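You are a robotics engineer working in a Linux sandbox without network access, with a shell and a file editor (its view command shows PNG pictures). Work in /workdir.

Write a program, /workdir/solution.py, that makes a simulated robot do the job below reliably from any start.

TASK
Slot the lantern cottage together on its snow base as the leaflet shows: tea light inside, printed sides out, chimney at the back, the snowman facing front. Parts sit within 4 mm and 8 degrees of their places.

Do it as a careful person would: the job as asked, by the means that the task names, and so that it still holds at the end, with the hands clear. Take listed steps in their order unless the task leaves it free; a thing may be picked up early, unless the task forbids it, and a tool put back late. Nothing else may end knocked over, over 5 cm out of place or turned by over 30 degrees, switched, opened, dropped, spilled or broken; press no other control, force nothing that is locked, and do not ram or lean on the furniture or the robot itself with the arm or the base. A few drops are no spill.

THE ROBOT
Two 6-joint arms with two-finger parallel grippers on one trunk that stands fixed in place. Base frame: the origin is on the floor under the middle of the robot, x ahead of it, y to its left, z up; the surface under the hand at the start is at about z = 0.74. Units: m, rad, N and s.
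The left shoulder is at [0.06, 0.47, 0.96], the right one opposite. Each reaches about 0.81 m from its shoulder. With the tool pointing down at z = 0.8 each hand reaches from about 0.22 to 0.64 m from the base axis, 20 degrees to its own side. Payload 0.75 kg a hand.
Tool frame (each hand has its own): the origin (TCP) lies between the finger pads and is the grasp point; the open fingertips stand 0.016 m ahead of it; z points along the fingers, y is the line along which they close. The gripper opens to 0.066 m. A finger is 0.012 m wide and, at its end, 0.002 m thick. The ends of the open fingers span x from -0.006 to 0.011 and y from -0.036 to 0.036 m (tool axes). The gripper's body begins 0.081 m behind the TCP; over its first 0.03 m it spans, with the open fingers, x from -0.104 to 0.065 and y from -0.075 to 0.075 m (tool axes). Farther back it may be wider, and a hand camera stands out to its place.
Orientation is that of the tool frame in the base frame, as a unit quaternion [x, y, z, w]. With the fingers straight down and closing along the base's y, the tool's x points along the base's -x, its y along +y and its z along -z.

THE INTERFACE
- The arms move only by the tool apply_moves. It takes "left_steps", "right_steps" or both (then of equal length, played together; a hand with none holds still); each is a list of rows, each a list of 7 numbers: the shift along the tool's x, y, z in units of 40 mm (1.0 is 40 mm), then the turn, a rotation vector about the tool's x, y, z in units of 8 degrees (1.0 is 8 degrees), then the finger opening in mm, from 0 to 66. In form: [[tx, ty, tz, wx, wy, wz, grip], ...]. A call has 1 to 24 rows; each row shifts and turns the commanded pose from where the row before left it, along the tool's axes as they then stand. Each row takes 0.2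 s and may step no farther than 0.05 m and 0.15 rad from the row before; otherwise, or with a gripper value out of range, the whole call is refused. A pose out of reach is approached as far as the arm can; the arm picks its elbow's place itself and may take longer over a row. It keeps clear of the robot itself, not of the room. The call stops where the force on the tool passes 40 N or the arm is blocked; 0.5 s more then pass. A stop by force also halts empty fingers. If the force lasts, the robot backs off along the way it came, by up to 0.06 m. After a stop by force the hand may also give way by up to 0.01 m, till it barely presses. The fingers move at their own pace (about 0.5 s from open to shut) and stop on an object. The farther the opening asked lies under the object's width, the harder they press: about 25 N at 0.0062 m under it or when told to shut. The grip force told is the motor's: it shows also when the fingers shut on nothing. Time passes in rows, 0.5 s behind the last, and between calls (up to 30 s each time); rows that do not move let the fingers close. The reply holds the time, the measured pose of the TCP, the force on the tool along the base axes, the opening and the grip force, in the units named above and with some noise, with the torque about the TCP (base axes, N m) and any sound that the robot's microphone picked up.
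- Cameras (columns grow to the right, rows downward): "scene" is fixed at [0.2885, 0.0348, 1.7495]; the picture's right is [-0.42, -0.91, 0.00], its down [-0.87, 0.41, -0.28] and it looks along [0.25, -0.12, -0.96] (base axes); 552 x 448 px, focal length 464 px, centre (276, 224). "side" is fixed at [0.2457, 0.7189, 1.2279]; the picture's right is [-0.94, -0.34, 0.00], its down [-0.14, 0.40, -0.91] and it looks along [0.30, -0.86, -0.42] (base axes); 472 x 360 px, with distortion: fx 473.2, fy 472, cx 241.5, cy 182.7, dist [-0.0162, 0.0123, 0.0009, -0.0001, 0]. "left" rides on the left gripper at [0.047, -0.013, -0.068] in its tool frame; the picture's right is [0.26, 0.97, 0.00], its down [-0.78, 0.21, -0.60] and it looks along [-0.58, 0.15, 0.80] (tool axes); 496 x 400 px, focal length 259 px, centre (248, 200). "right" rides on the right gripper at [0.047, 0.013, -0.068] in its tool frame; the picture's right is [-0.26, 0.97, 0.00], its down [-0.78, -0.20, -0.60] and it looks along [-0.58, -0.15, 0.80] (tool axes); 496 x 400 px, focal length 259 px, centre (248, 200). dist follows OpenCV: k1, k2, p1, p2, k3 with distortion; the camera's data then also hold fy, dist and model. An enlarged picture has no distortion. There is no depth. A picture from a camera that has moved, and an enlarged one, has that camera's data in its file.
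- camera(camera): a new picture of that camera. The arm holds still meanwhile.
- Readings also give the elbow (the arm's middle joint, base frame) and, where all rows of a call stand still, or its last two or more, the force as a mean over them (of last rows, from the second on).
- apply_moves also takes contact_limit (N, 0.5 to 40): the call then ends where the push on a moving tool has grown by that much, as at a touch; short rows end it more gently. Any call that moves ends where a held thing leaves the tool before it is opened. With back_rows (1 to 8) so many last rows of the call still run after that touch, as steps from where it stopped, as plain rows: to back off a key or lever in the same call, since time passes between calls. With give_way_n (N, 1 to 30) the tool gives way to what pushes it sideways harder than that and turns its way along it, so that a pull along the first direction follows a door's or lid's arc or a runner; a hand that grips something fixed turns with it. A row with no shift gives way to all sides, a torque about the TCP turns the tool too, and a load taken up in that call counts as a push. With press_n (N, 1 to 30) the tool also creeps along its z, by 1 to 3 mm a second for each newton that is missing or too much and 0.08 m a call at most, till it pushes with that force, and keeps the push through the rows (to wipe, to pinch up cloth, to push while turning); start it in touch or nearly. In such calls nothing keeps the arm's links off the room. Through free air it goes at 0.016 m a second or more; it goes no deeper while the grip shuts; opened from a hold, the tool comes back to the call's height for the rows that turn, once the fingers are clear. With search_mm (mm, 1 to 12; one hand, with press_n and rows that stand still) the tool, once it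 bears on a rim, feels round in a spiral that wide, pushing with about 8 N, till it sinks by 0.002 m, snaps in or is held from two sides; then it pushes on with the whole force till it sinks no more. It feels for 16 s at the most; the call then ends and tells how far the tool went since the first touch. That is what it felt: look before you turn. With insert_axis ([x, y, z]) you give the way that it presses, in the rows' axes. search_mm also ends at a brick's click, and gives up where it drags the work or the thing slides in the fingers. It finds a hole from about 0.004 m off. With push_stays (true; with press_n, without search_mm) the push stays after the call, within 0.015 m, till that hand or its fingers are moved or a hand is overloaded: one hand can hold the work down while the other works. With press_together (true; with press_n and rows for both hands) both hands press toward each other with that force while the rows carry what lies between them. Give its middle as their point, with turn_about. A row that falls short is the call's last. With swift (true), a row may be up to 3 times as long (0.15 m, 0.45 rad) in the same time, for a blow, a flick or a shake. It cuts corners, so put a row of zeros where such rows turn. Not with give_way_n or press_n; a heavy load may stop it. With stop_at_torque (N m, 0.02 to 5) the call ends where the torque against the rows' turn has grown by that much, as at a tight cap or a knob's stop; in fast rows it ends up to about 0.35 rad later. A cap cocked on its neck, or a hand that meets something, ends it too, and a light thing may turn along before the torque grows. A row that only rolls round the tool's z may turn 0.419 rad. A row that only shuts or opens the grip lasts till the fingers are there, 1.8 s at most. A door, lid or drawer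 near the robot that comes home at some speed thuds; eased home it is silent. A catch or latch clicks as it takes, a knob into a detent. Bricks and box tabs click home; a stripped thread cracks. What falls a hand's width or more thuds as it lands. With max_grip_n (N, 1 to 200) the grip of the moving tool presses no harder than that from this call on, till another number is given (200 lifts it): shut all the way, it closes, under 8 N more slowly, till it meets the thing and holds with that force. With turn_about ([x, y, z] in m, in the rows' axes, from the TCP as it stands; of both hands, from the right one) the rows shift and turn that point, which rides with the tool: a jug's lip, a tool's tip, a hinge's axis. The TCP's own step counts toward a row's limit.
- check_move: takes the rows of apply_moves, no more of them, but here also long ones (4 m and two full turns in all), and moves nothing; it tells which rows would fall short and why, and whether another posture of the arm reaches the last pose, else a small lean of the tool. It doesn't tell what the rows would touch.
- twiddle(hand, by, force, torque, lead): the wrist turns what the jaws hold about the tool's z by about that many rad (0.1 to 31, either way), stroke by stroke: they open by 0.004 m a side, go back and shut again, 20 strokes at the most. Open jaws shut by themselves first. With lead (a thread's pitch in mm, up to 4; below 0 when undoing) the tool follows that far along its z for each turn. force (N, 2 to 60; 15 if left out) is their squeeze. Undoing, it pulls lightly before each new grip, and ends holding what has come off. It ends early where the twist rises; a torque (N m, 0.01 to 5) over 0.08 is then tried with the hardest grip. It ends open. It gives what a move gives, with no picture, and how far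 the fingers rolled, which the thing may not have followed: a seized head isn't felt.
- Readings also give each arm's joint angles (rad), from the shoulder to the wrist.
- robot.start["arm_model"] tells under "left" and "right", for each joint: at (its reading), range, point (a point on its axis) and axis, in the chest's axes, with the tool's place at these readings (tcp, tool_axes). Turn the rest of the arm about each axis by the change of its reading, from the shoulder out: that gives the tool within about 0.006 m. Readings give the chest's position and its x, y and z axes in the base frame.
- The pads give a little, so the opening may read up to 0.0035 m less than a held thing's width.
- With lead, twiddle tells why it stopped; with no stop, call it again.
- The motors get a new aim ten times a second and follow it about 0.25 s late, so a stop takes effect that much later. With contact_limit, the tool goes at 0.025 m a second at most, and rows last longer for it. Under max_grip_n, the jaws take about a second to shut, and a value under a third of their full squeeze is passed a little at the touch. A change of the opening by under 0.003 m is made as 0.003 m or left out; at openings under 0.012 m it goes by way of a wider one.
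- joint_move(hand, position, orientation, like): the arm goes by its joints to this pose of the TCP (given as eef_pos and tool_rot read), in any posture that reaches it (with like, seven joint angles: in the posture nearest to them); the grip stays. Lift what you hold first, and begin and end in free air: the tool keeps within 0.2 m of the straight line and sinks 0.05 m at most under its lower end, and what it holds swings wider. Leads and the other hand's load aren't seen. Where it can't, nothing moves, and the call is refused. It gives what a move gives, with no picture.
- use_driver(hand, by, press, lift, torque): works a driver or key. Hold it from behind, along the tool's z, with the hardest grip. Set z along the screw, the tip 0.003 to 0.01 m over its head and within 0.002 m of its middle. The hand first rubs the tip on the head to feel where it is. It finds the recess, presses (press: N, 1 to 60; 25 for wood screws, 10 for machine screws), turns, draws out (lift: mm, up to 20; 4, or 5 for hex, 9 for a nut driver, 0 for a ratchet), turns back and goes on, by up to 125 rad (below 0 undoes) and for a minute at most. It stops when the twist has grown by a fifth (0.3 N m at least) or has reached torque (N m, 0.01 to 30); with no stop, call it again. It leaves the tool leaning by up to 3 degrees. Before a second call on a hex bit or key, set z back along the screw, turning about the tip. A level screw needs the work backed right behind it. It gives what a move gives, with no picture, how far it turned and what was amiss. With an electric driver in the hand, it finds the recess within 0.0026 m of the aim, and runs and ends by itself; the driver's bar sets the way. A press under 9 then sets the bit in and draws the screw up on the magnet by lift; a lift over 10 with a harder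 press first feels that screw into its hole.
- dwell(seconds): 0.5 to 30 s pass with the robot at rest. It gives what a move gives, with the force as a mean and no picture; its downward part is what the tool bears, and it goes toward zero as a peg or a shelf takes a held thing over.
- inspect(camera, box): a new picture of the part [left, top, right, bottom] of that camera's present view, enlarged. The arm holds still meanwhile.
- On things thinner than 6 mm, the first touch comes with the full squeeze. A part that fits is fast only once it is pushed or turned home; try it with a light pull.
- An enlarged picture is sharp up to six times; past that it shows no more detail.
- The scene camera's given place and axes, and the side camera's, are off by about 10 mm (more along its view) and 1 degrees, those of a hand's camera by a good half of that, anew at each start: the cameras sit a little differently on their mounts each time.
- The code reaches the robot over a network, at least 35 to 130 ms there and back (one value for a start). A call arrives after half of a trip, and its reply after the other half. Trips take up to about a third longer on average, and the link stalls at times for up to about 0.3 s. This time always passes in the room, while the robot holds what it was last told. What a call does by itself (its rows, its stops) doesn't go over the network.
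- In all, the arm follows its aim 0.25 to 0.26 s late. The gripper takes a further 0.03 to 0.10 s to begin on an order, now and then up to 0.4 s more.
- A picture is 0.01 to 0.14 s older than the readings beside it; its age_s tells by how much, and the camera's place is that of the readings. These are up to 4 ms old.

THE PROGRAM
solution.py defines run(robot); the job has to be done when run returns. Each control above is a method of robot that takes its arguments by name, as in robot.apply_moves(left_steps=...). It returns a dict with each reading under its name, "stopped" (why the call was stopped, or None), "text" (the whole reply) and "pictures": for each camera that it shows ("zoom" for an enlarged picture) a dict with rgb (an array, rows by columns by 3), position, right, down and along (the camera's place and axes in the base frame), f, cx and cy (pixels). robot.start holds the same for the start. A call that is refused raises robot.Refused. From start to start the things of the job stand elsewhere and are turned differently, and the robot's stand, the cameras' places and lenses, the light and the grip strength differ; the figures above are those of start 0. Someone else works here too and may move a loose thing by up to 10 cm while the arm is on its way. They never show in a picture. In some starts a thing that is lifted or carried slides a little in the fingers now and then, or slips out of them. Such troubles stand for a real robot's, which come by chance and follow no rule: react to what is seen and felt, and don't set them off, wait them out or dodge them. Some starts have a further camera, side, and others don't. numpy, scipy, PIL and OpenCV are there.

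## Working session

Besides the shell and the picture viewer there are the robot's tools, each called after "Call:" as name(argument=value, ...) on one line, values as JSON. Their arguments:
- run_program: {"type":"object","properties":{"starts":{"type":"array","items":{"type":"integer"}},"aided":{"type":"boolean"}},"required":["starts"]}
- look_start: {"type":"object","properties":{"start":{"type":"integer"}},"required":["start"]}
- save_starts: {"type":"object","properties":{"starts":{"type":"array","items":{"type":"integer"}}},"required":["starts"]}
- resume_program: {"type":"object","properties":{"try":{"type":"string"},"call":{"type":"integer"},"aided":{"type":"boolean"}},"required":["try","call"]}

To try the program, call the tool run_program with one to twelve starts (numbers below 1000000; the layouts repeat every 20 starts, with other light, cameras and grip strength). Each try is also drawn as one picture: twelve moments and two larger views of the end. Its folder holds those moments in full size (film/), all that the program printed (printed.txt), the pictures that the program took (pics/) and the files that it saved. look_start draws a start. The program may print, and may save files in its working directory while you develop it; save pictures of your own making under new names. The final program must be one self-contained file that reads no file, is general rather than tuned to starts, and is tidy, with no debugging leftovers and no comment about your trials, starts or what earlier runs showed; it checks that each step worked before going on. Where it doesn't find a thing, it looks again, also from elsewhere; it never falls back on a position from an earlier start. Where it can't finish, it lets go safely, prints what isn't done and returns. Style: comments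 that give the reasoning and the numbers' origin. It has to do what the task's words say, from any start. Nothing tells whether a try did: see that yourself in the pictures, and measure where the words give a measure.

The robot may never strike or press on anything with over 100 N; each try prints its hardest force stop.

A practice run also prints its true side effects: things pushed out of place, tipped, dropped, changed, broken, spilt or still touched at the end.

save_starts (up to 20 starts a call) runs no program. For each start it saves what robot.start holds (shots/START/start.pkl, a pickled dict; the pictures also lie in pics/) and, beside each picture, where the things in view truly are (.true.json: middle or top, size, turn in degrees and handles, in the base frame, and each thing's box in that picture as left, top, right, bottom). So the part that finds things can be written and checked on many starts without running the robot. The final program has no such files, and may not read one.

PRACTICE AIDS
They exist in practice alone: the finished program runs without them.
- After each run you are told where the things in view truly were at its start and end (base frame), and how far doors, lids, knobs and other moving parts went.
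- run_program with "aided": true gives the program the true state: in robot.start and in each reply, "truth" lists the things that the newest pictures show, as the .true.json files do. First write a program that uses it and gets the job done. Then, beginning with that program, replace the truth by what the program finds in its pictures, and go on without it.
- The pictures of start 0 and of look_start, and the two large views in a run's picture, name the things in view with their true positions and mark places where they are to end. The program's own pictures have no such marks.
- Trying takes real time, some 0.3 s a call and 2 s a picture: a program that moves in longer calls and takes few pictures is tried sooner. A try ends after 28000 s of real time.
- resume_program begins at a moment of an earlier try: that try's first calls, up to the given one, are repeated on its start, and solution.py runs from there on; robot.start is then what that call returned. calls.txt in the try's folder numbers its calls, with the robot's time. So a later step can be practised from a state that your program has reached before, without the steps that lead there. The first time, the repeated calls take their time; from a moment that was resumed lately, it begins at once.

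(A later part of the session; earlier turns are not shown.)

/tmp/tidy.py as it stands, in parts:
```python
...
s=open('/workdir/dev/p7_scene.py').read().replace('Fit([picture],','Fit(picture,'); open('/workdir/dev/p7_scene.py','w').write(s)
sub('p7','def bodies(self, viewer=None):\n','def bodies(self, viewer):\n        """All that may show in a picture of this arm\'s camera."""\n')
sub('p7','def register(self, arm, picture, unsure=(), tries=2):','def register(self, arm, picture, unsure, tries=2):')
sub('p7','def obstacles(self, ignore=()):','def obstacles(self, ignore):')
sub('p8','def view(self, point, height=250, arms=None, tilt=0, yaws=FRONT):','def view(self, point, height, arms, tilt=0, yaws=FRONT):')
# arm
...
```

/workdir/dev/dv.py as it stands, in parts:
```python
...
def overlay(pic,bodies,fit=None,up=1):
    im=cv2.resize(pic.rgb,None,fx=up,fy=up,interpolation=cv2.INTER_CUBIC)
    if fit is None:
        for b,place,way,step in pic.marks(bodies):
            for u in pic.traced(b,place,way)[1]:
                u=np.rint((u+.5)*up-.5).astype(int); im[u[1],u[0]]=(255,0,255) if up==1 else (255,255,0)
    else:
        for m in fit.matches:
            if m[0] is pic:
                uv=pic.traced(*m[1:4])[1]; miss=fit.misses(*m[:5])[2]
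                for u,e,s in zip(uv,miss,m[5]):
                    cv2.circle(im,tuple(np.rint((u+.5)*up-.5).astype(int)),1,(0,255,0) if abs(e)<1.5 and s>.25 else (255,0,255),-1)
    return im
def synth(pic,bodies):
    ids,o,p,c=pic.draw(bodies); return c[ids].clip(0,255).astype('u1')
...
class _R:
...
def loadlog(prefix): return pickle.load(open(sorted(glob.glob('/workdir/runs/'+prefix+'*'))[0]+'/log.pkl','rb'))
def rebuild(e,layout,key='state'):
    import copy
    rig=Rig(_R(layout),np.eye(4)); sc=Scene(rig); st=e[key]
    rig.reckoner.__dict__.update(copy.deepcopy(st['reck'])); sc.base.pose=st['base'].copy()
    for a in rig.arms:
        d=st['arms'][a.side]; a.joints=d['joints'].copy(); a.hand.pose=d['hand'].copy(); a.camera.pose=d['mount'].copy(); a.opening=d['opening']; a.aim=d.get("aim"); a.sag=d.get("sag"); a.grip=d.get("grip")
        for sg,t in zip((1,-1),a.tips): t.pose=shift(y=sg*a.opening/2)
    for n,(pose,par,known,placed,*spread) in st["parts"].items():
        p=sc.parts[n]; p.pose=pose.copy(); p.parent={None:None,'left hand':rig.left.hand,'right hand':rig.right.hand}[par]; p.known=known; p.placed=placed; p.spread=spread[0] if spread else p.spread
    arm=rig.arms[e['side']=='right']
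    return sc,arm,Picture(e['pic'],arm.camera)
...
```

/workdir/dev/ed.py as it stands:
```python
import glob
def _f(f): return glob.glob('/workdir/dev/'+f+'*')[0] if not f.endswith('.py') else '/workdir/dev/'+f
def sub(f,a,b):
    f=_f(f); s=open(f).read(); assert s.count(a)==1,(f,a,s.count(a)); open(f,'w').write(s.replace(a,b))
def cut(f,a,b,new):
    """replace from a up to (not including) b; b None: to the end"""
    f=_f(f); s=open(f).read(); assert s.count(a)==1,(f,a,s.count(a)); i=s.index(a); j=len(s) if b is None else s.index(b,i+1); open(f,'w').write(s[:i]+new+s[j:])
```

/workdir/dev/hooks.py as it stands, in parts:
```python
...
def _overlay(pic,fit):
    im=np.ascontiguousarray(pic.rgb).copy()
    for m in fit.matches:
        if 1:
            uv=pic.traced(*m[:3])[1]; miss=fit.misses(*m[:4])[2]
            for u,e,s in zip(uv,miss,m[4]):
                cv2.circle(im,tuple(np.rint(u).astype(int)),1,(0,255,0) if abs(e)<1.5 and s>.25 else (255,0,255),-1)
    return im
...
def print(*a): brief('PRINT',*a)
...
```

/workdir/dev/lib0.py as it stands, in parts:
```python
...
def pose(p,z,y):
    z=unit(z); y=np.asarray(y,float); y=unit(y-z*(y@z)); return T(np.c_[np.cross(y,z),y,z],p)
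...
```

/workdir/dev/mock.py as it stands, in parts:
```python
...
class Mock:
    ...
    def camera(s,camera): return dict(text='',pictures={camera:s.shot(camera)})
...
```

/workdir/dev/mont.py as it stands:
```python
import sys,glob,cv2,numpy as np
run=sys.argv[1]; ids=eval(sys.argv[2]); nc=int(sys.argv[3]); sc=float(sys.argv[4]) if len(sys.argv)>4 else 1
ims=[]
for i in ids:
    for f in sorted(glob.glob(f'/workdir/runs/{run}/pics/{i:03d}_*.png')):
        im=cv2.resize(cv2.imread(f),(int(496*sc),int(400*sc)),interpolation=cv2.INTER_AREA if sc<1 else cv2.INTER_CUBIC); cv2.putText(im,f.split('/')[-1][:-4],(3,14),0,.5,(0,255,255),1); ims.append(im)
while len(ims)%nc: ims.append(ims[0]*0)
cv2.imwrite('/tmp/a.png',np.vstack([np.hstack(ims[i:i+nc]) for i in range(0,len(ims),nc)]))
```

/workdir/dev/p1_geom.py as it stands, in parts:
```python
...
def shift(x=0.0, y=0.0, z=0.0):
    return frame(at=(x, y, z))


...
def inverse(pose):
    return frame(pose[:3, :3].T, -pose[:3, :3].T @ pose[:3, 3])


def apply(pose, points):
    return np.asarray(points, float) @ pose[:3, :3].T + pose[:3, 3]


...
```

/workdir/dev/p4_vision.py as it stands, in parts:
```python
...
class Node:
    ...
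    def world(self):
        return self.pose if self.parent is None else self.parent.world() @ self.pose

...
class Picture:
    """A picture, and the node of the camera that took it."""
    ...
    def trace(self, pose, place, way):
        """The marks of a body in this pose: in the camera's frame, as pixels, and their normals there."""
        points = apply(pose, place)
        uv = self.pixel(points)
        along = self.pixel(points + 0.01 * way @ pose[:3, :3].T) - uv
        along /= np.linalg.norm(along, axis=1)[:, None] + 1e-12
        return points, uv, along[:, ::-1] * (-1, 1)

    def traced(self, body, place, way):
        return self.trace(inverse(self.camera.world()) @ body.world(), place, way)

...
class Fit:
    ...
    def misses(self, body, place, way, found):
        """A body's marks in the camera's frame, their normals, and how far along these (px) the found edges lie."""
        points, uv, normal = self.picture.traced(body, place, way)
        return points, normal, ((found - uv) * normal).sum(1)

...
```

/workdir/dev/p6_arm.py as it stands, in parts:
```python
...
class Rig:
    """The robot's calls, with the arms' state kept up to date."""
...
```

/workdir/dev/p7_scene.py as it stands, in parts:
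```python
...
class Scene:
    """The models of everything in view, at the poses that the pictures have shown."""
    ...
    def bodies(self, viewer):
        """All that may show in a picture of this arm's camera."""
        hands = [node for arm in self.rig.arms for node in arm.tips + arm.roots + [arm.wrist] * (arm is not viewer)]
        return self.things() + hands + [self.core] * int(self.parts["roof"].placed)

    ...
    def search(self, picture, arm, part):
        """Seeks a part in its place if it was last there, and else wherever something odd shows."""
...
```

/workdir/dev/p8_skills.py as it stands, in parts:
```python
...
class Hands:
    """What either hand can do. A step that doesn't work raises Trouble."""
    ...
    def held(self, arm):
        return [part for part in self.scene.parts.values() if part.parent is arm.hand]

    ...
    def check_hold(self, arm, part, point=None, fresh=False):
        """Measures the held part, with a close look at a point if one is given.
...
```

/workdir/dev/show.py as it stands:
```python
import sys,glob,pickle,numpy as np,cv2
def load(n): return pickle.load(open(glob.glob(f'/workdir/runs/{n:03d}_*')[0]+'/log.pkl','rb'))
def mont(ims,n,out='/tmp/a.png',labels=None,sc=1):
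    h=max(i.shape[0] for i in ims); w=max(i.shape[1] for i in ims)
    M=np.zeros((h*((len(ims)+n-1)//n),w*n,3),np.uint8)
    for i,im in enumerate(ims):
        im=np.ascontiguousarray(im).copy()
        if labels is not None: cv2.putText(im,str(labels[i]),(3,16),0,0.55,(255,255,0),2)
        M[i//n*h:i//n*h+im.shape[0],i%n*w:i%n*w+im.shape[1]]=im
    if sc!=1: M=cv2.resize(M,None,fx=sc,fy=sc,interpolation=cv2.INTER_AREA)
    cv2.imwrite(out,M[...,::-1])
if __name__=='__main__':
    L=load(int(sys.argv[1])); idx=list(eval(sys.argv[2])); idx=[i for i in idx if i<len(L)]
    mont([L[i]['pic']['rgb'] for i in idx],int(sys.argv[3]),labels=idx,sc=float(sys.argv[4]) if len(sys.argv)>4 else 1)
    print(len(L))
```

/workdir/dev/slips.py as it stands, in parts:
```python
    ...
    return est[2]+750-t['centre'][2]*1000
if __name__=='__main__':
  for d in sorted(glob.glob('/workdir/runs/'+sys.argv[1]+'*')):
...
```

```bash
cd /workdir && for f in runs/03[2-7]*/trace.txt; do echo -n "$(basename $(dirname $f)) "; grep -h calibrate $f | sed 's/.*True//' | tr -d '\n'; echo; done | tail -32; cat > dev/dep2.py <<'E'
exec(open('/workdir/dev/dv.py').read())
import re
np.set_printoptions(precision=1,suppress=True,linewidth=220)
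V=lambda s:[np.array(x.split(),float) for x in re.findall(r'\[([-\d. e+]+)\]',s)]
rows=[]
for f in sorted(glob.glob('/workdir/runs/'+sys.argv[1]+'*/trace.txt')):
    name=None
    for l in open(f):
        if l.startswith('grasp'): name=re.match(r'grasp c\d+ t\d+ ([a-z ]+) lean',l)[1]; ch=[]; fd=False; last=None; held=False; seat=False
        elif name and 'set_grip' in l and ' 0 ->' in l: held=True
        elif name and l.startswith('seat'): seat=True
        elif name and held and '| '+name in l: ch.append(V(l)[-1][2])
        elif l.startswith('feel_depth'): fd=True
        elif name and l.startswith(('  sink','  dip')): last=V(l)[0][2]
        elif name and l.startswith('let_go'):
            if seat and last is not None and name not in('roof','chimney','tea light'): rows.append((name,f.split('/')[-2],ch,fd,last))
            name=None
for n in dict.fromkeys(r[0] for r in rows):
    R=[r for r in rows if r[0]==n and not r[3]]
    c=np.array([sum(r[2]) for r in R]); z=np.array([r[4] for r in R]); c0=np.array([r[2][0] for r in R])
    print(n,len(R),'change %.1f+-%.1f'%(c.mean(),c.std()),'fresh %.1f+-%.1f'%(c0.mean(),c0.std()),'z %.1f+-%.1f'%(z.mean(),z.std()),'z-change %.1f+-%.1f'%((z-c).mean(),(z-c).std()),'range',c.min().round(1),c.max().round(1))
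for r in rows:
    if r[3]: print(r[0],r[1],np.array(r[2]),r[4])
E
python3 dev/dep2.py '03[3-7]'
```

```text
032_start14  [ 36.1 -14.1 -70.7] [ 55.3  13.6 -76.1]
032_start15  [ 35.8  -9.8 -63.3] [ 50.2  14.7 -74.1]
032_start19  [ 38.1 -10.5 -59.8] [ 45.6   8.8 -64.8]
032_start42  [ 38.6  -5.2 -55.8] [ 42.4  17.  -63.3]
032_start5  [ 49.  -11.1 -82. ] [ 44.8  12.4 -75.5]
032_start51  [ 46.3 -10.  -70.6] [ 38.3   4.9 -68.5]
032_start53  [ 42.5 -14.2 -66.9] [ 43.   17.5 -68.4]
032_start56  [ 44.4 -14.4 -69.3] [ 40.8  18.1 -65.4]
032_start57  [ 35.4 -13.3 -56.1] [ 47.   11.  -68.2]
032_start58  [ 40.2 -11.1 -57.8] [ 40.2  10.9 -70.9]
032_start6  [ 41.   -7.8 -67.2] [ 38.9   8.1 -70. ]
032_start8   calibrate c7 False [ 40.7 -17.6 -58.8] [ 42.1 -18.9 -66.3] [ 43.7  11.8 -63.5]
033_start1  [ 41.4 -15.1 -70.1] [ 46.5   7.3 -68.8]
033_start19  [ 38.1 -10.5 -59.8] [ 45.6   8.8 -64.8]
034_start14 
035_start60  [ 38.3 -15.2 -64.2] [ 39.5  12.  -72.6]
035_start61  [ 53.3  -9.  -67.4] [ 35.4  10.4 -65.2]
035_start62  [ 35.7  -9.2 -65. ] [ 40.1  14.3 -65.1]
035_start63  [ 48.2  -8.9 -62.2] [ 52.5  18.9 -78. ]
035_start67  [ 44.9 -11.5 -74.6] [ 41.4   8.7 -71. ]
035_start70  [ 39.1  -9.8 -64.1] [ 50.1  10.4 -68. ]
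035_start71  [ 40.7 -12.3 -59.9] [ 44.2  11.1 -59.1]
035_start73  [ 45.4 -19.9 -70.3] [ 40.   13.4 -66.6]
035_start76  [ 36.2 -10.  -55.4] [ 45.5  18.6 -72.9]
035_start77  [ 46.8 -11.3 -70.3] [ 46.5  16.  -72.3]
035_start78  [ 44.4 -11.2 -58.1] [ 48.5   8.2 -74. ]
035_start79  [ 44.8 -12.6 -74.5] [ 49.3  16.  -81.4]
037_start1002  [ 48.8 -17.6 -69.9] [ 51.   11.7 -73.3]
037_start1004  [ 41.3 -15.9 -72.8] [ 40.1  11.  -65.5]
037_start1009  [ 41.   -3.2 -65.4] [ 46.6  12.7 -66.2]
door gable 14 change 0.9+-0.2 fresh 0.1+-0.3 z 6.7+-0.3 z-change 5.8+-0.3 range 0.5 1.2
back gable 13 change 0.2+-0.9 fresh 0.4+-0.1 z 6.5+-0.6 z-change 6.3+-1.4 range -2.6 0.8
right wall 13 change -0.1+-1.7 fresh 0.0+-0.2 z 6.3+-0.4 z-change 6.5+-1.9 range -5.8 0.9
left wall 13 change -0.2+-2.6 fresh 0.9+-0.8 z 6.5+-0.3 z-change 6.6+-2.9 range -7.0 2.5
tall fir foot 13 change -0.5+-1.1 fresh 0.1+-0.2 z 6.1+-0.6 z-change 6.6+-1.4 range -3.5 0.6
short fir foot 10 change 0.9+-0.3 fresh 0.5+-0.3 z 6.9+-0.4 z-change 5.9+-0.3 range 0.0 1.3
tall fir top 13 change -0.3+-0.8 fresh 0.1+-0.2 z 14.9+-0.9 z-change 15.2+-1.1 range -2.2 0.7
short fir top 13 change -0.5+-0.5 fresh 0.1+-0.2 z 14.8+-0.6 z-change 15.3+-0.6 range -1.4 0.7
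snowman 13 change 0.7+-0.8 fresh 0.5+-0.3 z 6.4+-0.9 z-change 5.7+-0.4 range -0.4 1.9
fence 13 change 0.0+-0.2 fresh 0.1+-0.2 z 6.2+-0.3 z-change 6.1+-0.4 range -0.3 0.4
right wall 035_start60 [-0.1 -0.2  0.2 -1. ] 7.7
short fir foot 035_start60 [ 0.6  0.1  0.3 -0.2] 6.7
left wall 035_start61 [ 0.3 -0.   0.2 -0.3] 7.0
short fir foot 035_start70 [-0.2  0.1  0.7 -0.5  0.2] 6.4
back gable 035_start76 [ 0.1 -0.1  0.1  0.2] 7.2
short fir foot 037_start1004 [0.4 0.1 0.7 0.2] 7.2
```

```bash
cd /workdir && cat > /tmp/t1.py <<'E'
exec(open('/workdir/dev/dv.py').read())
L=loadlog('037_start1009'); e=L[18]
sc,arm,pic=rebuild(e,9,'after'); p=sc.parts['door gable']; after=p.pose.copy(); before=e['state']['parts']['door gable'][0]
ims=[pic.rgb]
for P in (before,after):
    p.pose=P; im=synth(pic,sc.bodies(arm)); ims.append(im)
    print(apply(inverse(p.world()),arm.camera.world()[:3,3]))
out=[cv2.resize(i[60:400,215:315],None,fx=3.4,fy=3.4,interpolation=cv2.INTER_CUBIC) for i in ims]
cv2.imwrite('/tmp/a.png',np.hstack(out)[...,::-1])
E
python3 /tmp/t1.py
```

```text
[ -2.41  52.93 144.63]
[ -1.85  52.2  139.58]
```

View /tmp/a.png

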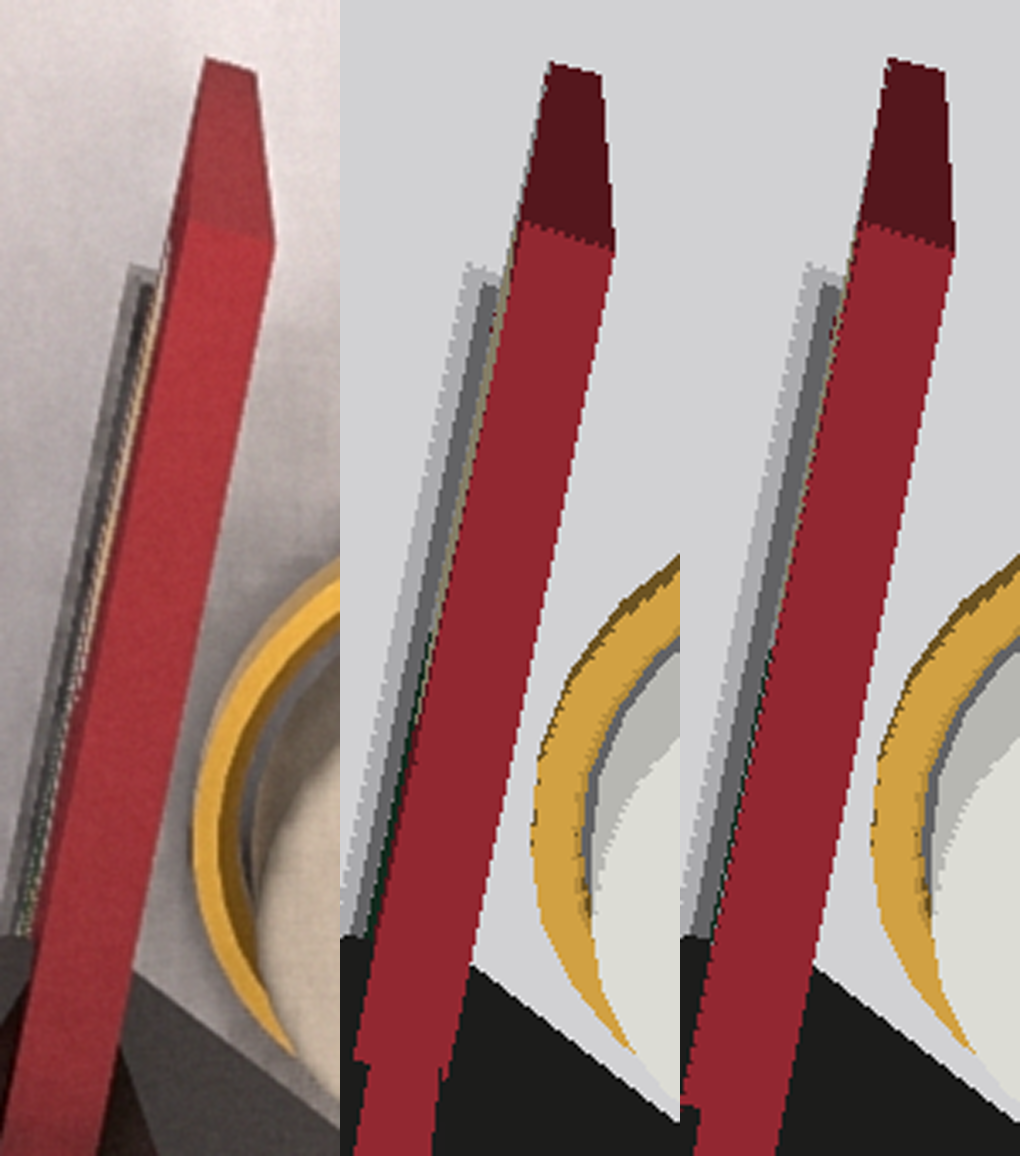

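```bash
cd /workdir && cat > dev/held.py <<'E'
exec(open('/workdir/dev/dv.py').read())
import re
np.set_printoptions(precision=1,suppress=True,linewidth=220)
V=lambda s:[np.array(x.split(),float) for x in re.findall(r'\[([-\d. e+]+)\]',s)]
def finals(run):
    """log index of the last held look -> final z"""
    out={}; idx=None; last=None
    for l in open(f'/workdir/runs/{run}/trace.txt'):
        m=re.match(r'  #(\d+)',l)
        if m: idx=int(m[1]); last=None
        elif l.startswith(('  sink','  dip')): last=V(l)[0]
        elif l.startswith('let_go') and last is not None: out[idx]=last
    return out
def replay(run,pat,upto=999):
    lay=int(run.split('start')[1]); L=pickle.load(open(f'/workdir/runs/{run}/log.pkl','rb')); F=finals(run); cur={}; res=[]
    for i,e in enumerate(L[:upto]):
        m=e.get('measure')
        if not m or not re.search(pat,m['part']): continue
        n=m['part']
        if not e['state']['parts'][n][1]: cur.pop(n,None); continue
        sc,arm,pic=rebuild(e,lay,'after'); p=sc.parts[n]; old=p.pose.copy(); fresh=n not in cur; pre=e['state']['parts'][n][0]
        if fresh: cur[n]=dict(pose=pre.copy(),first=pre.copy(),old=pre.copy(),steps=[],felt=None)
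        c=cur[n]; p.pose=c['pose']
        if not np.allclose(pre,c['old']):
            p.pose=p.pose@shift(z=apply(inverse(p.pose)@pre,p.lead)[2]-p.lead[2]); c['steps'].append('felt')
        H=Hands(sc); p.knocked=len(m['guesses'])>2; sc.look=lambda *a,**k: pic; arm.opening=2
        try: H.check_hold(arm,p,None,fresh)
        except Lost: c['steps'].append('LOST')
        c['pose']=p.pose.copy(); c['old']=old; rel=lambda P,Q:apply(inverse(Q)@P,p.lead)-p.lead
        c['steps'].append(rel(p.pose,c['first']))
        if i in F:
            d=rel(p.pose,old); res.append(dict(run=run,name=n,err=d[2]+F[i][2]-(14.9 if 'top' in n else 5.9),d=d,steps=c['steps'],cam=apply(inverse(p.world()),arm.camera.world()[:3,3])[0])); cur.pop(n)
    for n,c in cur.items(): res.append(dict(run=run,name=n,err=np.nan,d=np.zeros(3),steps=c['steps'],cam=np.nan))
    return res
PL='gable|wall|fir|snow|fence'
if __name__=='__main__':
    R=[]
    for run in sorted(x.split('/')[-2] for g in sys.argv[1].split(',') for x in glob.glob('/workdir/runs/'+g+'*/log.pkl')): R+=replay(run,PL,34 if run=='037_start1009' else 999)
    pickle.dump(R,open('/tmp/held_%s.pkl'%(sys.argv[2] if len(sys.argv)>2 else 'x'),'wb'))
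    for n in dict.fromkeys(r['name'] for r in R):
        e=np.array([r['err'] for r in R if r['name']==n]); d=np.array([r['d'] for r in R if r['name']==n]); print(f'{n:15s} err %.1f+-%.1f [%.1f %.1f]'%(np.nanmean(e),np.nanstd(e),np.nanmin(e),np.nanmax(e)) if np.isfinite(e).any() else n,'lat',np.abs(d[:,:2]).max(0))
    for r in R:
        if not abs(r['err'])<2 or np.abs(r['d'][:2]).max()>.8: print(r['run'],r['name'],'cam %.1f err %.1f'%(r['cam'],r['err']),r['d'],'|',*r['steps'][:14])
E
export OMP_NUM_THREADS=1; time python3 dev/held.py 032_start42,032_start51,032_start6,033_start1/,035,037 base
```

```text
door gable      err 1.1+-1.4 [0.0 6.6] lat [1.8 0.1]
back gable      err 0.7+-0.6 [-0.3 2.3] lat [0. 0.]
right wall      err 0.5+-0.5 [-0.4 1.8] lat [0.8 1.1]
left wall       err 0.4+-0.7 [-1.4 1.5] lat [0.  0.1]
tall fir foot   err 0.6+-1.2 [-0.9 3.7] lat [0. 0.]
short fir foot  err 0.8+-0.5 [-0.3 1.6] lat [0. 0.]
tall fir top    err 0.1+-0.9 [-1.7 2.5] lat [0. 0.]
short fir top   err -0.0+-0.6 [-0.7 1.3] lat [0. 0.]
snowman         err 0.5+-0.9 [-0.9 2.0] lat [0.  0.2]
fence           err 0.3+-0.3 [-0.3 0.9] lat [0.  0.1]
032_start42 door gable cam -5.2 err 6.6 [-1.8  0.1  2.3] | [ 0.5 -0.1 -0.1] [ 0.5 -0.3 -0.2] [0.2 0.  0.4]
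032_start51 right wall cam -9.9 err 0.5 [-0.8  1.1 -0.2] | [-0.   0.2  0. ] [ 0.   0.2 -0.1] [0.  0.4 0.2]
032_start51 tall fir foot cam -4.4 err 2.9 [-0.  -0.   0.1] | [ 0.1  0.3 -0.1] [-0.1  0.4 -1.1] [-0.   0.4 -2.1]
032_start6 tall fir foot cam -7.6 err 3.7 [-0.   0.  -0.1] | [-0.4 -0.4 -1. ] [-0.3 -0.5 -1.1] [-0.2 -0.4 -2.7]
035_start61 back gable cam 8.9 err 2.3 [-0. -0.  0.] | [0.2 0.2 0.4] [ 0.2 -3.3 -1.7] [ 0.1 -4.3 -2.5]
035_start61 tall fir top cam 10.2 err 2.5 [0. 0. 0.] | [ 0.2 -0.2  0.4] [-0.  -0.3 -0.2] [-0.2 -0.3 -0. ] [-0.2 -0.3  0. ]
037_start1009 door gable cam nan err nan [0. 0. 0.] | [0.5 0.  0.3] [ 0.7 -0.1  0.6] [0.9 0.4 5.7] felt [0.9 0.1 7.7] [ 1.1 -0.1  9.4] [ 1.4 -0.3  7.5] [ 1.6 -0.6  6.1] [ 1.6 -0.8  6.2] [ 0.8 -0.1 10.1] [ 0.6  5.  14.8] [ 0.7  4.  14.2]
real	4m15.027s
user	3m55.569s
sys	0m18.902s
```

```bash
cd /workdir && python3 - <<'E'
exec(open('/workdir/dev/ed.py').read())
sub('dv.py',"    rig=Rig(_R(layout),np.eye(4)); sc=Scene(rig); st=e[key]\n","    if 'sc' not in _C: _C['sc']=Scene(Rig(_R(layout),np.eye(4)))\n    sc=_C['sc']; rig=sc.rig; st=e[key]; sc.__dict__.pop('look',None)\n")
sub('dv.py',"def rebuild(","_C={}\ndef rebuild(")
sub('dv.py',"            if m[0] is pic:\n                uv=pic.traced(*m[1:4])[1]; miss=fit.misses(*m[:5])[2]\n                for u,e,s in zip(uv,miss,m[5]):","            if 1:\n                uv=pic.traced(*m[:3])[1]; miss=fit.misses(*m[:4])[2]\n                for u,e,s in zip(uv,miss,m[4]):")
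E
cat > /tmp/t2.py <<'E'
import sys; sys.argv=['x']
src=open('/workdir/dev/held.py').read().split("if __name__")[0]; exec(src)
_marks=Picture.marks
def variant(T,mode):
    def marks(self,bodies):
        out=[]
        for b,pl,w,s in _marks(self,bodies):
            if isinstance(b,Part) and not b.loose and T:
                a=(inverse(b.world())@self.camera.world())[0,3]
                if .7<abs(a)<1.5+T:
                    k=pl[:,0]*np.sign(a)<(1.4 if mode=='face' else 1.502); pl,w,s=pl[k],w[k],s[k]
            if len(pl): out.append((b,pl,w,s))
        return out
    Picture.marks=marks
for T,mode in((0,''),(3.5,'face'),(3.5,'print'),(5.5,'face'),(5.5,'print')):
    variant(T,mode); print('==',T,mode)
    for run,pat,up in(('037_start1009','gable',29),('032_start42','gable',999),('032_start51','fir|snow|fence',999)):
        for r in replay(run,pat,up): print('  ',run[4:],r['name'],'cam %.1f err %.1f'%(r['cam'],r['err']),'|',*r['steps'][:9])
E
export OMP_NUM_THREADS=1; time python3 /tmp/t2.py
```

```text
== 0 
   start1009 door gable cam nan err nan | [0.5 0.  0.3] [ 0.7 -0.1  0.6] [0.9 0.4 5.7] felt [0.9 0.1 7.7] [ 1.1 -0.1  9.4] [ 1.4 -0.3  7.5] [ 1.6 -0.6  6.1] [ 1.6 -0.8  6.2]
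   start42 door gable cam -5.2 err 6.6 | [ 0.5 -0.1 -0.1] [ 0.5 -0.3 -0.2] [0.2 0.  0.4]
   start51 tall fir foot cam -4.4 err 2.9 | [ 0.1  0.3 -0.1] [-0.1  0.4 -1.1] [-0.   0.4 -2.1]
   start51 short fir foot cam 5.0 err -0.3 | [ 0.  -0.1 -0.3] [ 0.  -0.4 -0.6] [ 0.  -0.5 -0.6]
   start51 tall fir top cam 4.8 err 0.0 | [ 0.2 -0.1  0.3] [ 0.1 -0.2  0.4] [-0.1 -0.2  0.2] [-0.1 -0.2  0.4]
   start51 short fir top cam 4.5 err 0.2 | [-0.3 -0.9 -0.2] [-0.3 -1.  -0.4] [-0.3 -1.  -0.3] [-0.3 -1.  -0.3]
   start51 snowman cam 4.9 err 0.5 | [-0.  -0.3  0. ] [-0.  -0.9  0.7] [ 0.1 -1.   1.7]
   start51 fence cam -4.9 err 0.5 | [-0.1  0.3  0.3] [-0.1  0.3  0. ] [-0.1  0.3  0.2]
== 3.5 face
   start1009 door gable cam nan err nan | [0.1 0.1 0.4] [ 0.  -0.   0.5] [0.  0.1 0.8] felt [-0.  -0.3  1.6] [ 0.2 -0.7  1.4] [ 0.5 -0.8  1.2] [ 0.7 -1.   0.9] [ 0.8 -1.2  0.4]
   start42 door gable cam -5.2 err 6.5 | [ 0.5 -0.2 -0.2] [ 0.5 -0.3 -0.4] [0.2 0.  0.4]
   start51 tall fir foot cam -4.6 err 3.4 | [ 0.   0.3 -0.1] [-0.1  0.3 -1. ] [-0.1  0.3 -1.7]
   start51 short fir foot cam 5.0 err -0.5 | [-0.  -0.1 -0.3] [-0.  -0.4 -0.7] [-0.  -0.5 -0.8]
   start51 tall fir top cam 4.9 err -0.2 | [ 0.2 -0.2  0.3] [ 0.1 -0.2  0.4] [-0.  -0.1  0.2] [-0.  -0.2  0.2]
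   start51 short fir top cam 4.8 err -0.1 | [-0.2 -0.9 -0.2] [-0.2 -1.  -0.3] [-0.2 -1.  -0.4] [-0.2 -1.  -0.5]
   start51 snowman cam 5.0 err -0.4 | [-0.1 -0.2  0.1] [-0.1 -0.9  0.5] [-0.1 -1.4  0.8]
   start51 fence cam -4.9 err -0.0 | [ 0.   0.2 -0. ] [ 0.   0.2 -0.3] [ 0.   0.5 -0.3]
== 3.5 print
   start1009 door gable cam nan err nan | [-0.   0.2  0.5] [-0.   0.   0.9] [0.1 0.2 1.7] felt [-0.  -0.3  2.1] [ 0.2 -0.6  2.3] [ 0.6 -0.7  2.4] [ 0.9 -0.8  3.5] [ 0.9 -0.9  4.8]
   start42 door gable cam -5.2 err 6.5 | [ 0.5 -0.2 -0.2] [ 0.5 -0.3 -0.4] [0.2 0.  0.4]
   start51 tall fir foot cam -4.4 err 2.9 | [ 0.1  0.3 -0.1] [-0.1  0.4 -1.1] [-0.   0.4 -2.1]
   start51 short fir foot cam 5.0 err -0.3 | [ 0.  -0.1 -0.3] [ 0.  -0.4 -0.6] [ 0.  -0.5 -0.6]
   start51 tall fir top cam 4.8 err 0.0 | [ 0.2 -0.1  0.3] [ 0.1 -0.2  0.4] [-0.1 -0.2  0.2] [-0.1 -0.2  0.4]
   start51 short fir top cam 4.5 err 0.2 | [-0.3 -0.9 -0.2] [-0.3 -1.  -0.4] [-0.3 -1.  -0.3] [-0.3 -1.  -0.3]
   start51 snowman cam 4.9 err 0.5 | [-0.  -0.3  0. ] [-0.  -0.9  0.7] [ 0.1 -1.   1.7]
   start51 fence cam -4.9 err 0.5 | [-0.1  0.3  0.3] [-0.1  0.3  0. ] [-0.1  0.3  0.2]
== 5.5 face
   start1009 door gable cam nan err nan | [0.1 0.1 0.4] [ 0.  -0.   0.5] [0.  0.1 0.8] felt [-0.  -0.3  1.6] [ 0.2 -0.7  1.4] [ 0.5 -0.8  1.2] [ 0.7 -1.   0.9] [ 0.8 -1.2  0.4]
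   start42 door gable cam -5.3 err 6.7 | [ 0.  -0.   0.3] [ 0.  -0.2  0.4] [0.  0.1 0.6]
   start51 tall fir foot cam -4.6 err 3.4 | [ 0.   0.3 -0.1] [-0.1  0.3 -1. ] [-0.1  0.3 -1.7]
   start51 short fir foot cam 5.0 err -0.5 | [-0.  -0.1 -0.3] [-0.  -0.4 -0.7] [-0.  -0.5 -0.8]
   start51 tall fir top cam 4.9 err -0.4 | [ 0.1 -0.2  0.2] [ 0.1 -0.2  0.2] [-0.1 -0.2 -0. ] [-0.1 -0.2  0. ]
   start51 short fir top cam 4.8 err -0.1 | [-0.2 -0.9 -0.2] [-0.2 -1.  -0.3] [-0.2 -1.  -0.4] [-0.2 -1.  -0.5]
   start51 snowman cam 5.0 err -0.4 | [-0.1 -0.2  0.1] [-0.1 -0.9  0.5] [-0.1 -1.4  0.8]
   start51 fence cam -4.9 err -0.0 | [ 0.   0.2 -0. ] [ 0.   0.2 -0.3] [ 0.   0.5 -0.3]
== 5.5 print
   start1009 door gable cam nan err nan | [-0.   0.2  0.5] [-0.   0.   0.9] [0.1 0.2 1.7] felt [-0.  -0.3  2.1] [ 0.2 -0.6  2.3] [ 0.6 -0.7  2.4] [ 0.9 -0.8  3.5] [ 0.9 -0.9  4.8]
   start42 door gable cam -5.3 err 6.8 | [ 0.  -0.   0.4] [-0.  -0.2  0.5] [-0.   0.1  0.7]
   start51 tall fir foot cam -4.4 err 2.9 | [ 0.1  0.3 -0.1] [-0.1  0.4 -1.1] [-0.   0.4 -2.1]
   start51 short fir foot cam 5.0 err -0.3 | [ 0.  -0.1 -0.3] [ 0.  -0.4 -0.6] [ 0.  -0.5 -0.6]
   start51 tall fir top cam 4.8 err 0.0 | [ 0.2 -0.1  0.3] [ 0.1 -0.2  0.4] [-0.1 -0.2  0.2] [-0.1 -0.2  0.4]
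   start51 short fir top cam 4.5 err 0.2 | [-0.3 -0.9 -0.2] [-0.3 -1.  -0.4] [-0.3 -1.  -0.3] [-0.3 -1.  -0.3]
   start51 snowman cam 4.9 err 0.5 | [-0.  -0.3  0. ] [-0.  -0.9  0.7] [ 0.1 -1.   1.7]
   start51 fence cam -4.9 err 0.5 | [-0.1  0.3  0.3] [-0.1  0.3  0. ] [-0.1  0.3  0.2]
real	1m0.223s
user	0m53.316s
sys	0m6.673s
```

```bash
cd /workdir && grep -n -A8 "grasp.*snowman" runs/037_start1004/trace.txt | cut -c1-170; grep -h -A4 "grasp.*snowman" runs/035*/trace.txt | grep "^  #" | awk 'NR%2==0{printf "%s ",$6}'; echo; grep -h "^  #.* z1.0 ok" runs/03[57]_start{6,7,1002,1004}*/trace.txt | awk '{split($6,a,"/"); if(a[1]<0.76||a[2]<45) printf "%s:%s(%s) ",$3,$6,$(NF-8) $(NF-7)}' | fold -w 220 | head; python3 - <<'E'
import json,glob,numpy as np
np.set_printoptions(precision=1,suppress=True)
for f in sorted(glob.glob('/workdir/runs/036_start1004/pics/4*_right.json'))+sorted(glob.glob('/workdir/runs/036_start1004/pics/39*_right.json')):
    d=json.load(open(f)); p=tuple(np.round(np.array(d['position'])*1000))
    if p!=globals().get('last'): print(f[-14:-11],np.array(p),np.round(d['along'],2).tolist())
    last=p
E
python3 dev/mont.py 036_start1004 "[423,427,432,437,441,445]" 3 0.85
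```

```text
343:grasp c377 t636 snowman lean 15
344-  travel c378 r to [ -90.  -295.8   98.4] err [ 2.2  1.2  2.7  0.3 -0.6 -0.2] t642
345-  #107 c379 r z1.0 ok 0.95/351 dh [-1.2 -0.5 -0.3  0.3 -0.2  0.2] | snowman 0.56/22 [-0.2  0.2  0.  -0.1  0.1  0.1]
346-  set_grip c381 r 0 -> 2.0
347-  #108 c383 r z1.0 ok 0.99/197 dh [-0.   0.2 -0.2 -0.1  0.  -0.2] | snowman 0.86/24 [-0.   0.6  0.4  0.7  0.1  0. ]
348-seat c383 t649 snowman [-51.9 -54.9  14.5]
349-  travel c384 r to [-52.  -57.8  77.4] err [ 2.5 -0.6  0.3 -0.6 -0.2  0. ] t654
350-  #109 c385 r z1.0 ok 0.84/167 dh [ 1.6  0.1  0.8  0.   0.  -0.3] | snowman 0.76/13 [ 0.  -0.1  0.2  0.2 -0.  -0. ]
351-  #110 c387 r z1.0 ok 0.82/130 dh [ 0.1 -0.2 -0.3  0.  -0.1 -0.2]
0.96/181 1.00/121 0.98/157 0.97/188 0.97/151 0.99/178 1.00/145 0.99/150 0.99/160 0.94/202 
l:0.75/102(ok0.75/102) r:0.69/253(0.69/253dh) l:0.76/19(roof0.99/104) l:0.74/97(chimney0.93/27) r:0.75/145(firtop) r:0.73/44(0.73/44dh) l:1.00/27(roof0.92/90) l:0.85/17(|roof) l:0.74/46(0.74/46dh) l:0.71/154(0.71/154dh) 
l:0.74/154(ok0.74/154) l:0.72/49(|roof) l:0.75/394(dh[) l:0.73/407(ok0.73/407) l:0.86/30(|roof) l:0.71/345(0.71/345dh) l:0.64/330(0.64/330dh) l:0.68/167(|chimney) l:0.74/144(ok0.74/144) l:0.69/123(0.91/137[) l:0.58/64(|r
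oof) l:0.71/159(0.71/159dh) l:0.61/314(0.61/314dh) l:0.74/384(0.74/384dh) l:0.60/328(0.60/328dh) l:0.72/395(0.72/395dh) l:0.70/384(dh[) l:0.65/127(dh[) l:0.73/37(roof0.90/122) l:0.71/352(dh[) l:0.73/208(0.73/208dh) 400 [ 291. -504.  883.] [0.17, 0.77, -0.61]
402 [ 292. -504.  883.] [0.17, 0.77, -0.61]
405 [ 290. -504.  932.] [0.16, 0.78, -0.6]
406 [ 291. -505.  933.] [0.16, 0.78, -0.6]
407 [ 291. -506.  933.] [0.16, 0.78, -0.6]
409 [ 299. -512.  880.] [0.19, 0.78, -0.6]
411 [ 298. -512.  879.] [0.19, 0.78, -0.6]
414 [ 296. -505.  927.] [0.18, 0.79, -0.59]
416 [ 296. -506.  928.] [0.18, 0.79, -0.59]
418 [ 296. -507.  928.] [0.18, 0.78, -0.59]
419 [ 297. -507.  929.] [0.18, 0.78, -0.59]
423 [ 295. -507.  979.] [0.18, 0.79, -0.59]
424 [ 296. -509.  980.] [0.18, 0.78, -0.59]
425 [ 296. -510.  981.] [0.18, 0.78, -0.6]
427 [ 301. -513.  881.] [0.19, 0.78, -0.6]
428 [ 300. -512.  881.] [0.19, 0.77, -0.6]
429 [ 300. -511.  880.] [0.19, 0.77, -0.6]
432 [ 297. -504.  928.] [0.18, 0.78, -0.59]
433 [ 298. -506.  929.] [0.19, 0.78, -0.59]
434 [ 298. -507.  930.] [0.19, 0.78, -0.6]
437 [ 299. -508.  931.] [0.19, 0.78, -0.6]
441 [ 298. -508.  981.] [0.19, 0.78, -0.59]
442 [ 299. -511.  982.] [0.19, 0.78, -0.6]
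443 [ 299. -512.  983.] [0.19, 0.78, -0.6]
445 [ 301. -512.  988.] [0.21, 0.78, -0.59]
448 [ 232. -439. 1107.] [0.61, -0.12, -0.79]
450 [ 233. -557.  963.] [0.64, 0.61, -0.47]
452 [ 302. -543.  900.] [0.15, 0.78, -0.61]
459 [ 293. -527.  883.] [0.17, 0.77, -0.61]
461 [ 294. -528.  883.] [0.17, 0.77, -0.62]
464 [ 294. -525.  932.] [0.16, 0.78, -0.6]
465 [ 294. -526.  932.] [0.17, 0.78, -0.61]
466 [ 294. -527.  933.] [0.17, 0.78, -0.61]
468 [ 299. -538.  882.] [0.19, 0.76, -0.62]
469 [ 298. -537.  882.] [0.19, 0.76, -0.62]
470 [ 298. -536.  882.] [0.19, 0.76, -0.62]
473 [ 296. -529.  929.] [0.18, 0.78, -0.6]
474 [ 297. -530.  930.] [0.18, 0.77, -0.61]
476 [ 297. -531.  931.] [0.18, 0.77, -0.61]
477 [ 297. -532.  931.] [0.18, 0.77, -0.61]
478 [ 297. -532.  932.] [0.18, 0.77, -0.61]
482 [ 297. -530.  981.] [0.17, 0.78, -0.6]
483 [ 296. -532.  982.] [0.18, 0.78, -0.6]
484 [ 296. -533.  983.] [0.18, 0.78, -0.6]
487 [ 496. -427.  920.] [-0.14, -0.54, -0.83]
393 [ 352. -240.  937.] [0.74, -0.15, -0.66]
396 [ 300. -517.  904.] [0.2, 0.78, -0.59]
```

View /tmp/a.png

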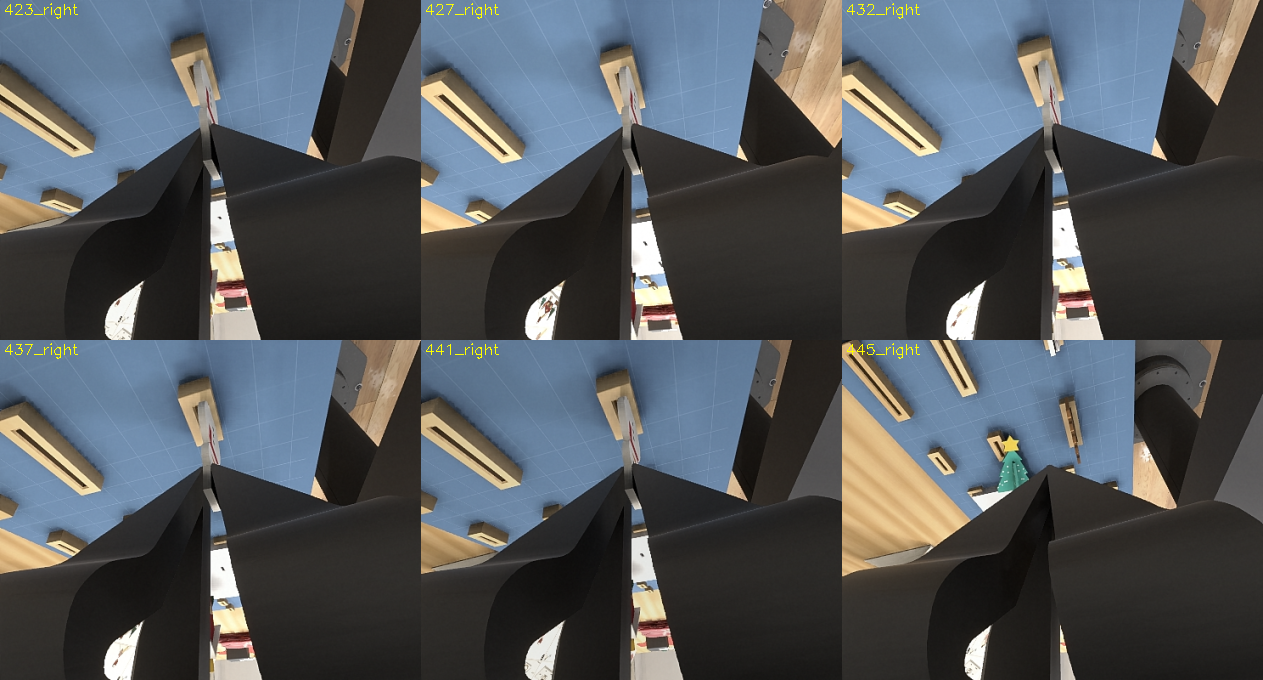

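```bash
cd /workdir && ls runs/037_start1004/pics | grep png | tail -24 | tr '\n' ' '; python3 - <<'E'
import json,glob,numpy as np,cv2,pickle
np.set_printoptions(precision=1,suppress=True)
L=pickle.load(open('/workdir/runs/037_start1004/log.pkl','rb'))
ims=[cv2.imread(f'/workdir/runs/036_start1004/pics/{i}_right.png') for i in (396,400,452,459)]+[L[i]['pic']['rgb'][...,::-1] for i in (107,108)]
ims=[ims[i] for i in (0,2,4,1,3,5)]
o=[cv2.resize(np.ascontiguousarray(i[20:240,170:320]),None,fx=2.8,fy=2.8,interpolation=cv2.INTER_CUBIC) for i in ims]
cv2.imwrite('/tmp/a.png',np.vstack([np.hstack(o[:3]),np.hstack(o[3:])]))
E
python3 - <<'E'
import re,glob,numpy as np
V=lambda s:[np.array(x.split(),float) for x in re.findall(r'\[([-\d. e+]+)\]',s)]
for f in sorted(glob.glob('/workdir/runs/03[2-7]*/trace.txt')):
    st=0
    for l in open(f):
        if l.startswith('grasp'): name=l.strip()
        if 'set_grip' in l and ' 0 ->' in l: st=1
        elif st and l.startswith('  #'):
            st=0; v=V(l)
            if v and np.abs(v[0][:3]).max()>1.2: print(f.split('/')[-2],name,l.strip()[:110])
E
```

```text
401_zoom.png 408_right.png 409_zoom.png 419_right.png 421_right.png 425_right.png 427_right.png 429_right.png 430_zoom.png 439_right.png 441_right.png 445_right.png 447_right.png 449_right.png 450_zoom.png 460_right.png 462_right.png 463_zoom.png 465_right.png 467_left.png 478_left.png 479_right.png 481_right.png 482_zoom.png 
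```

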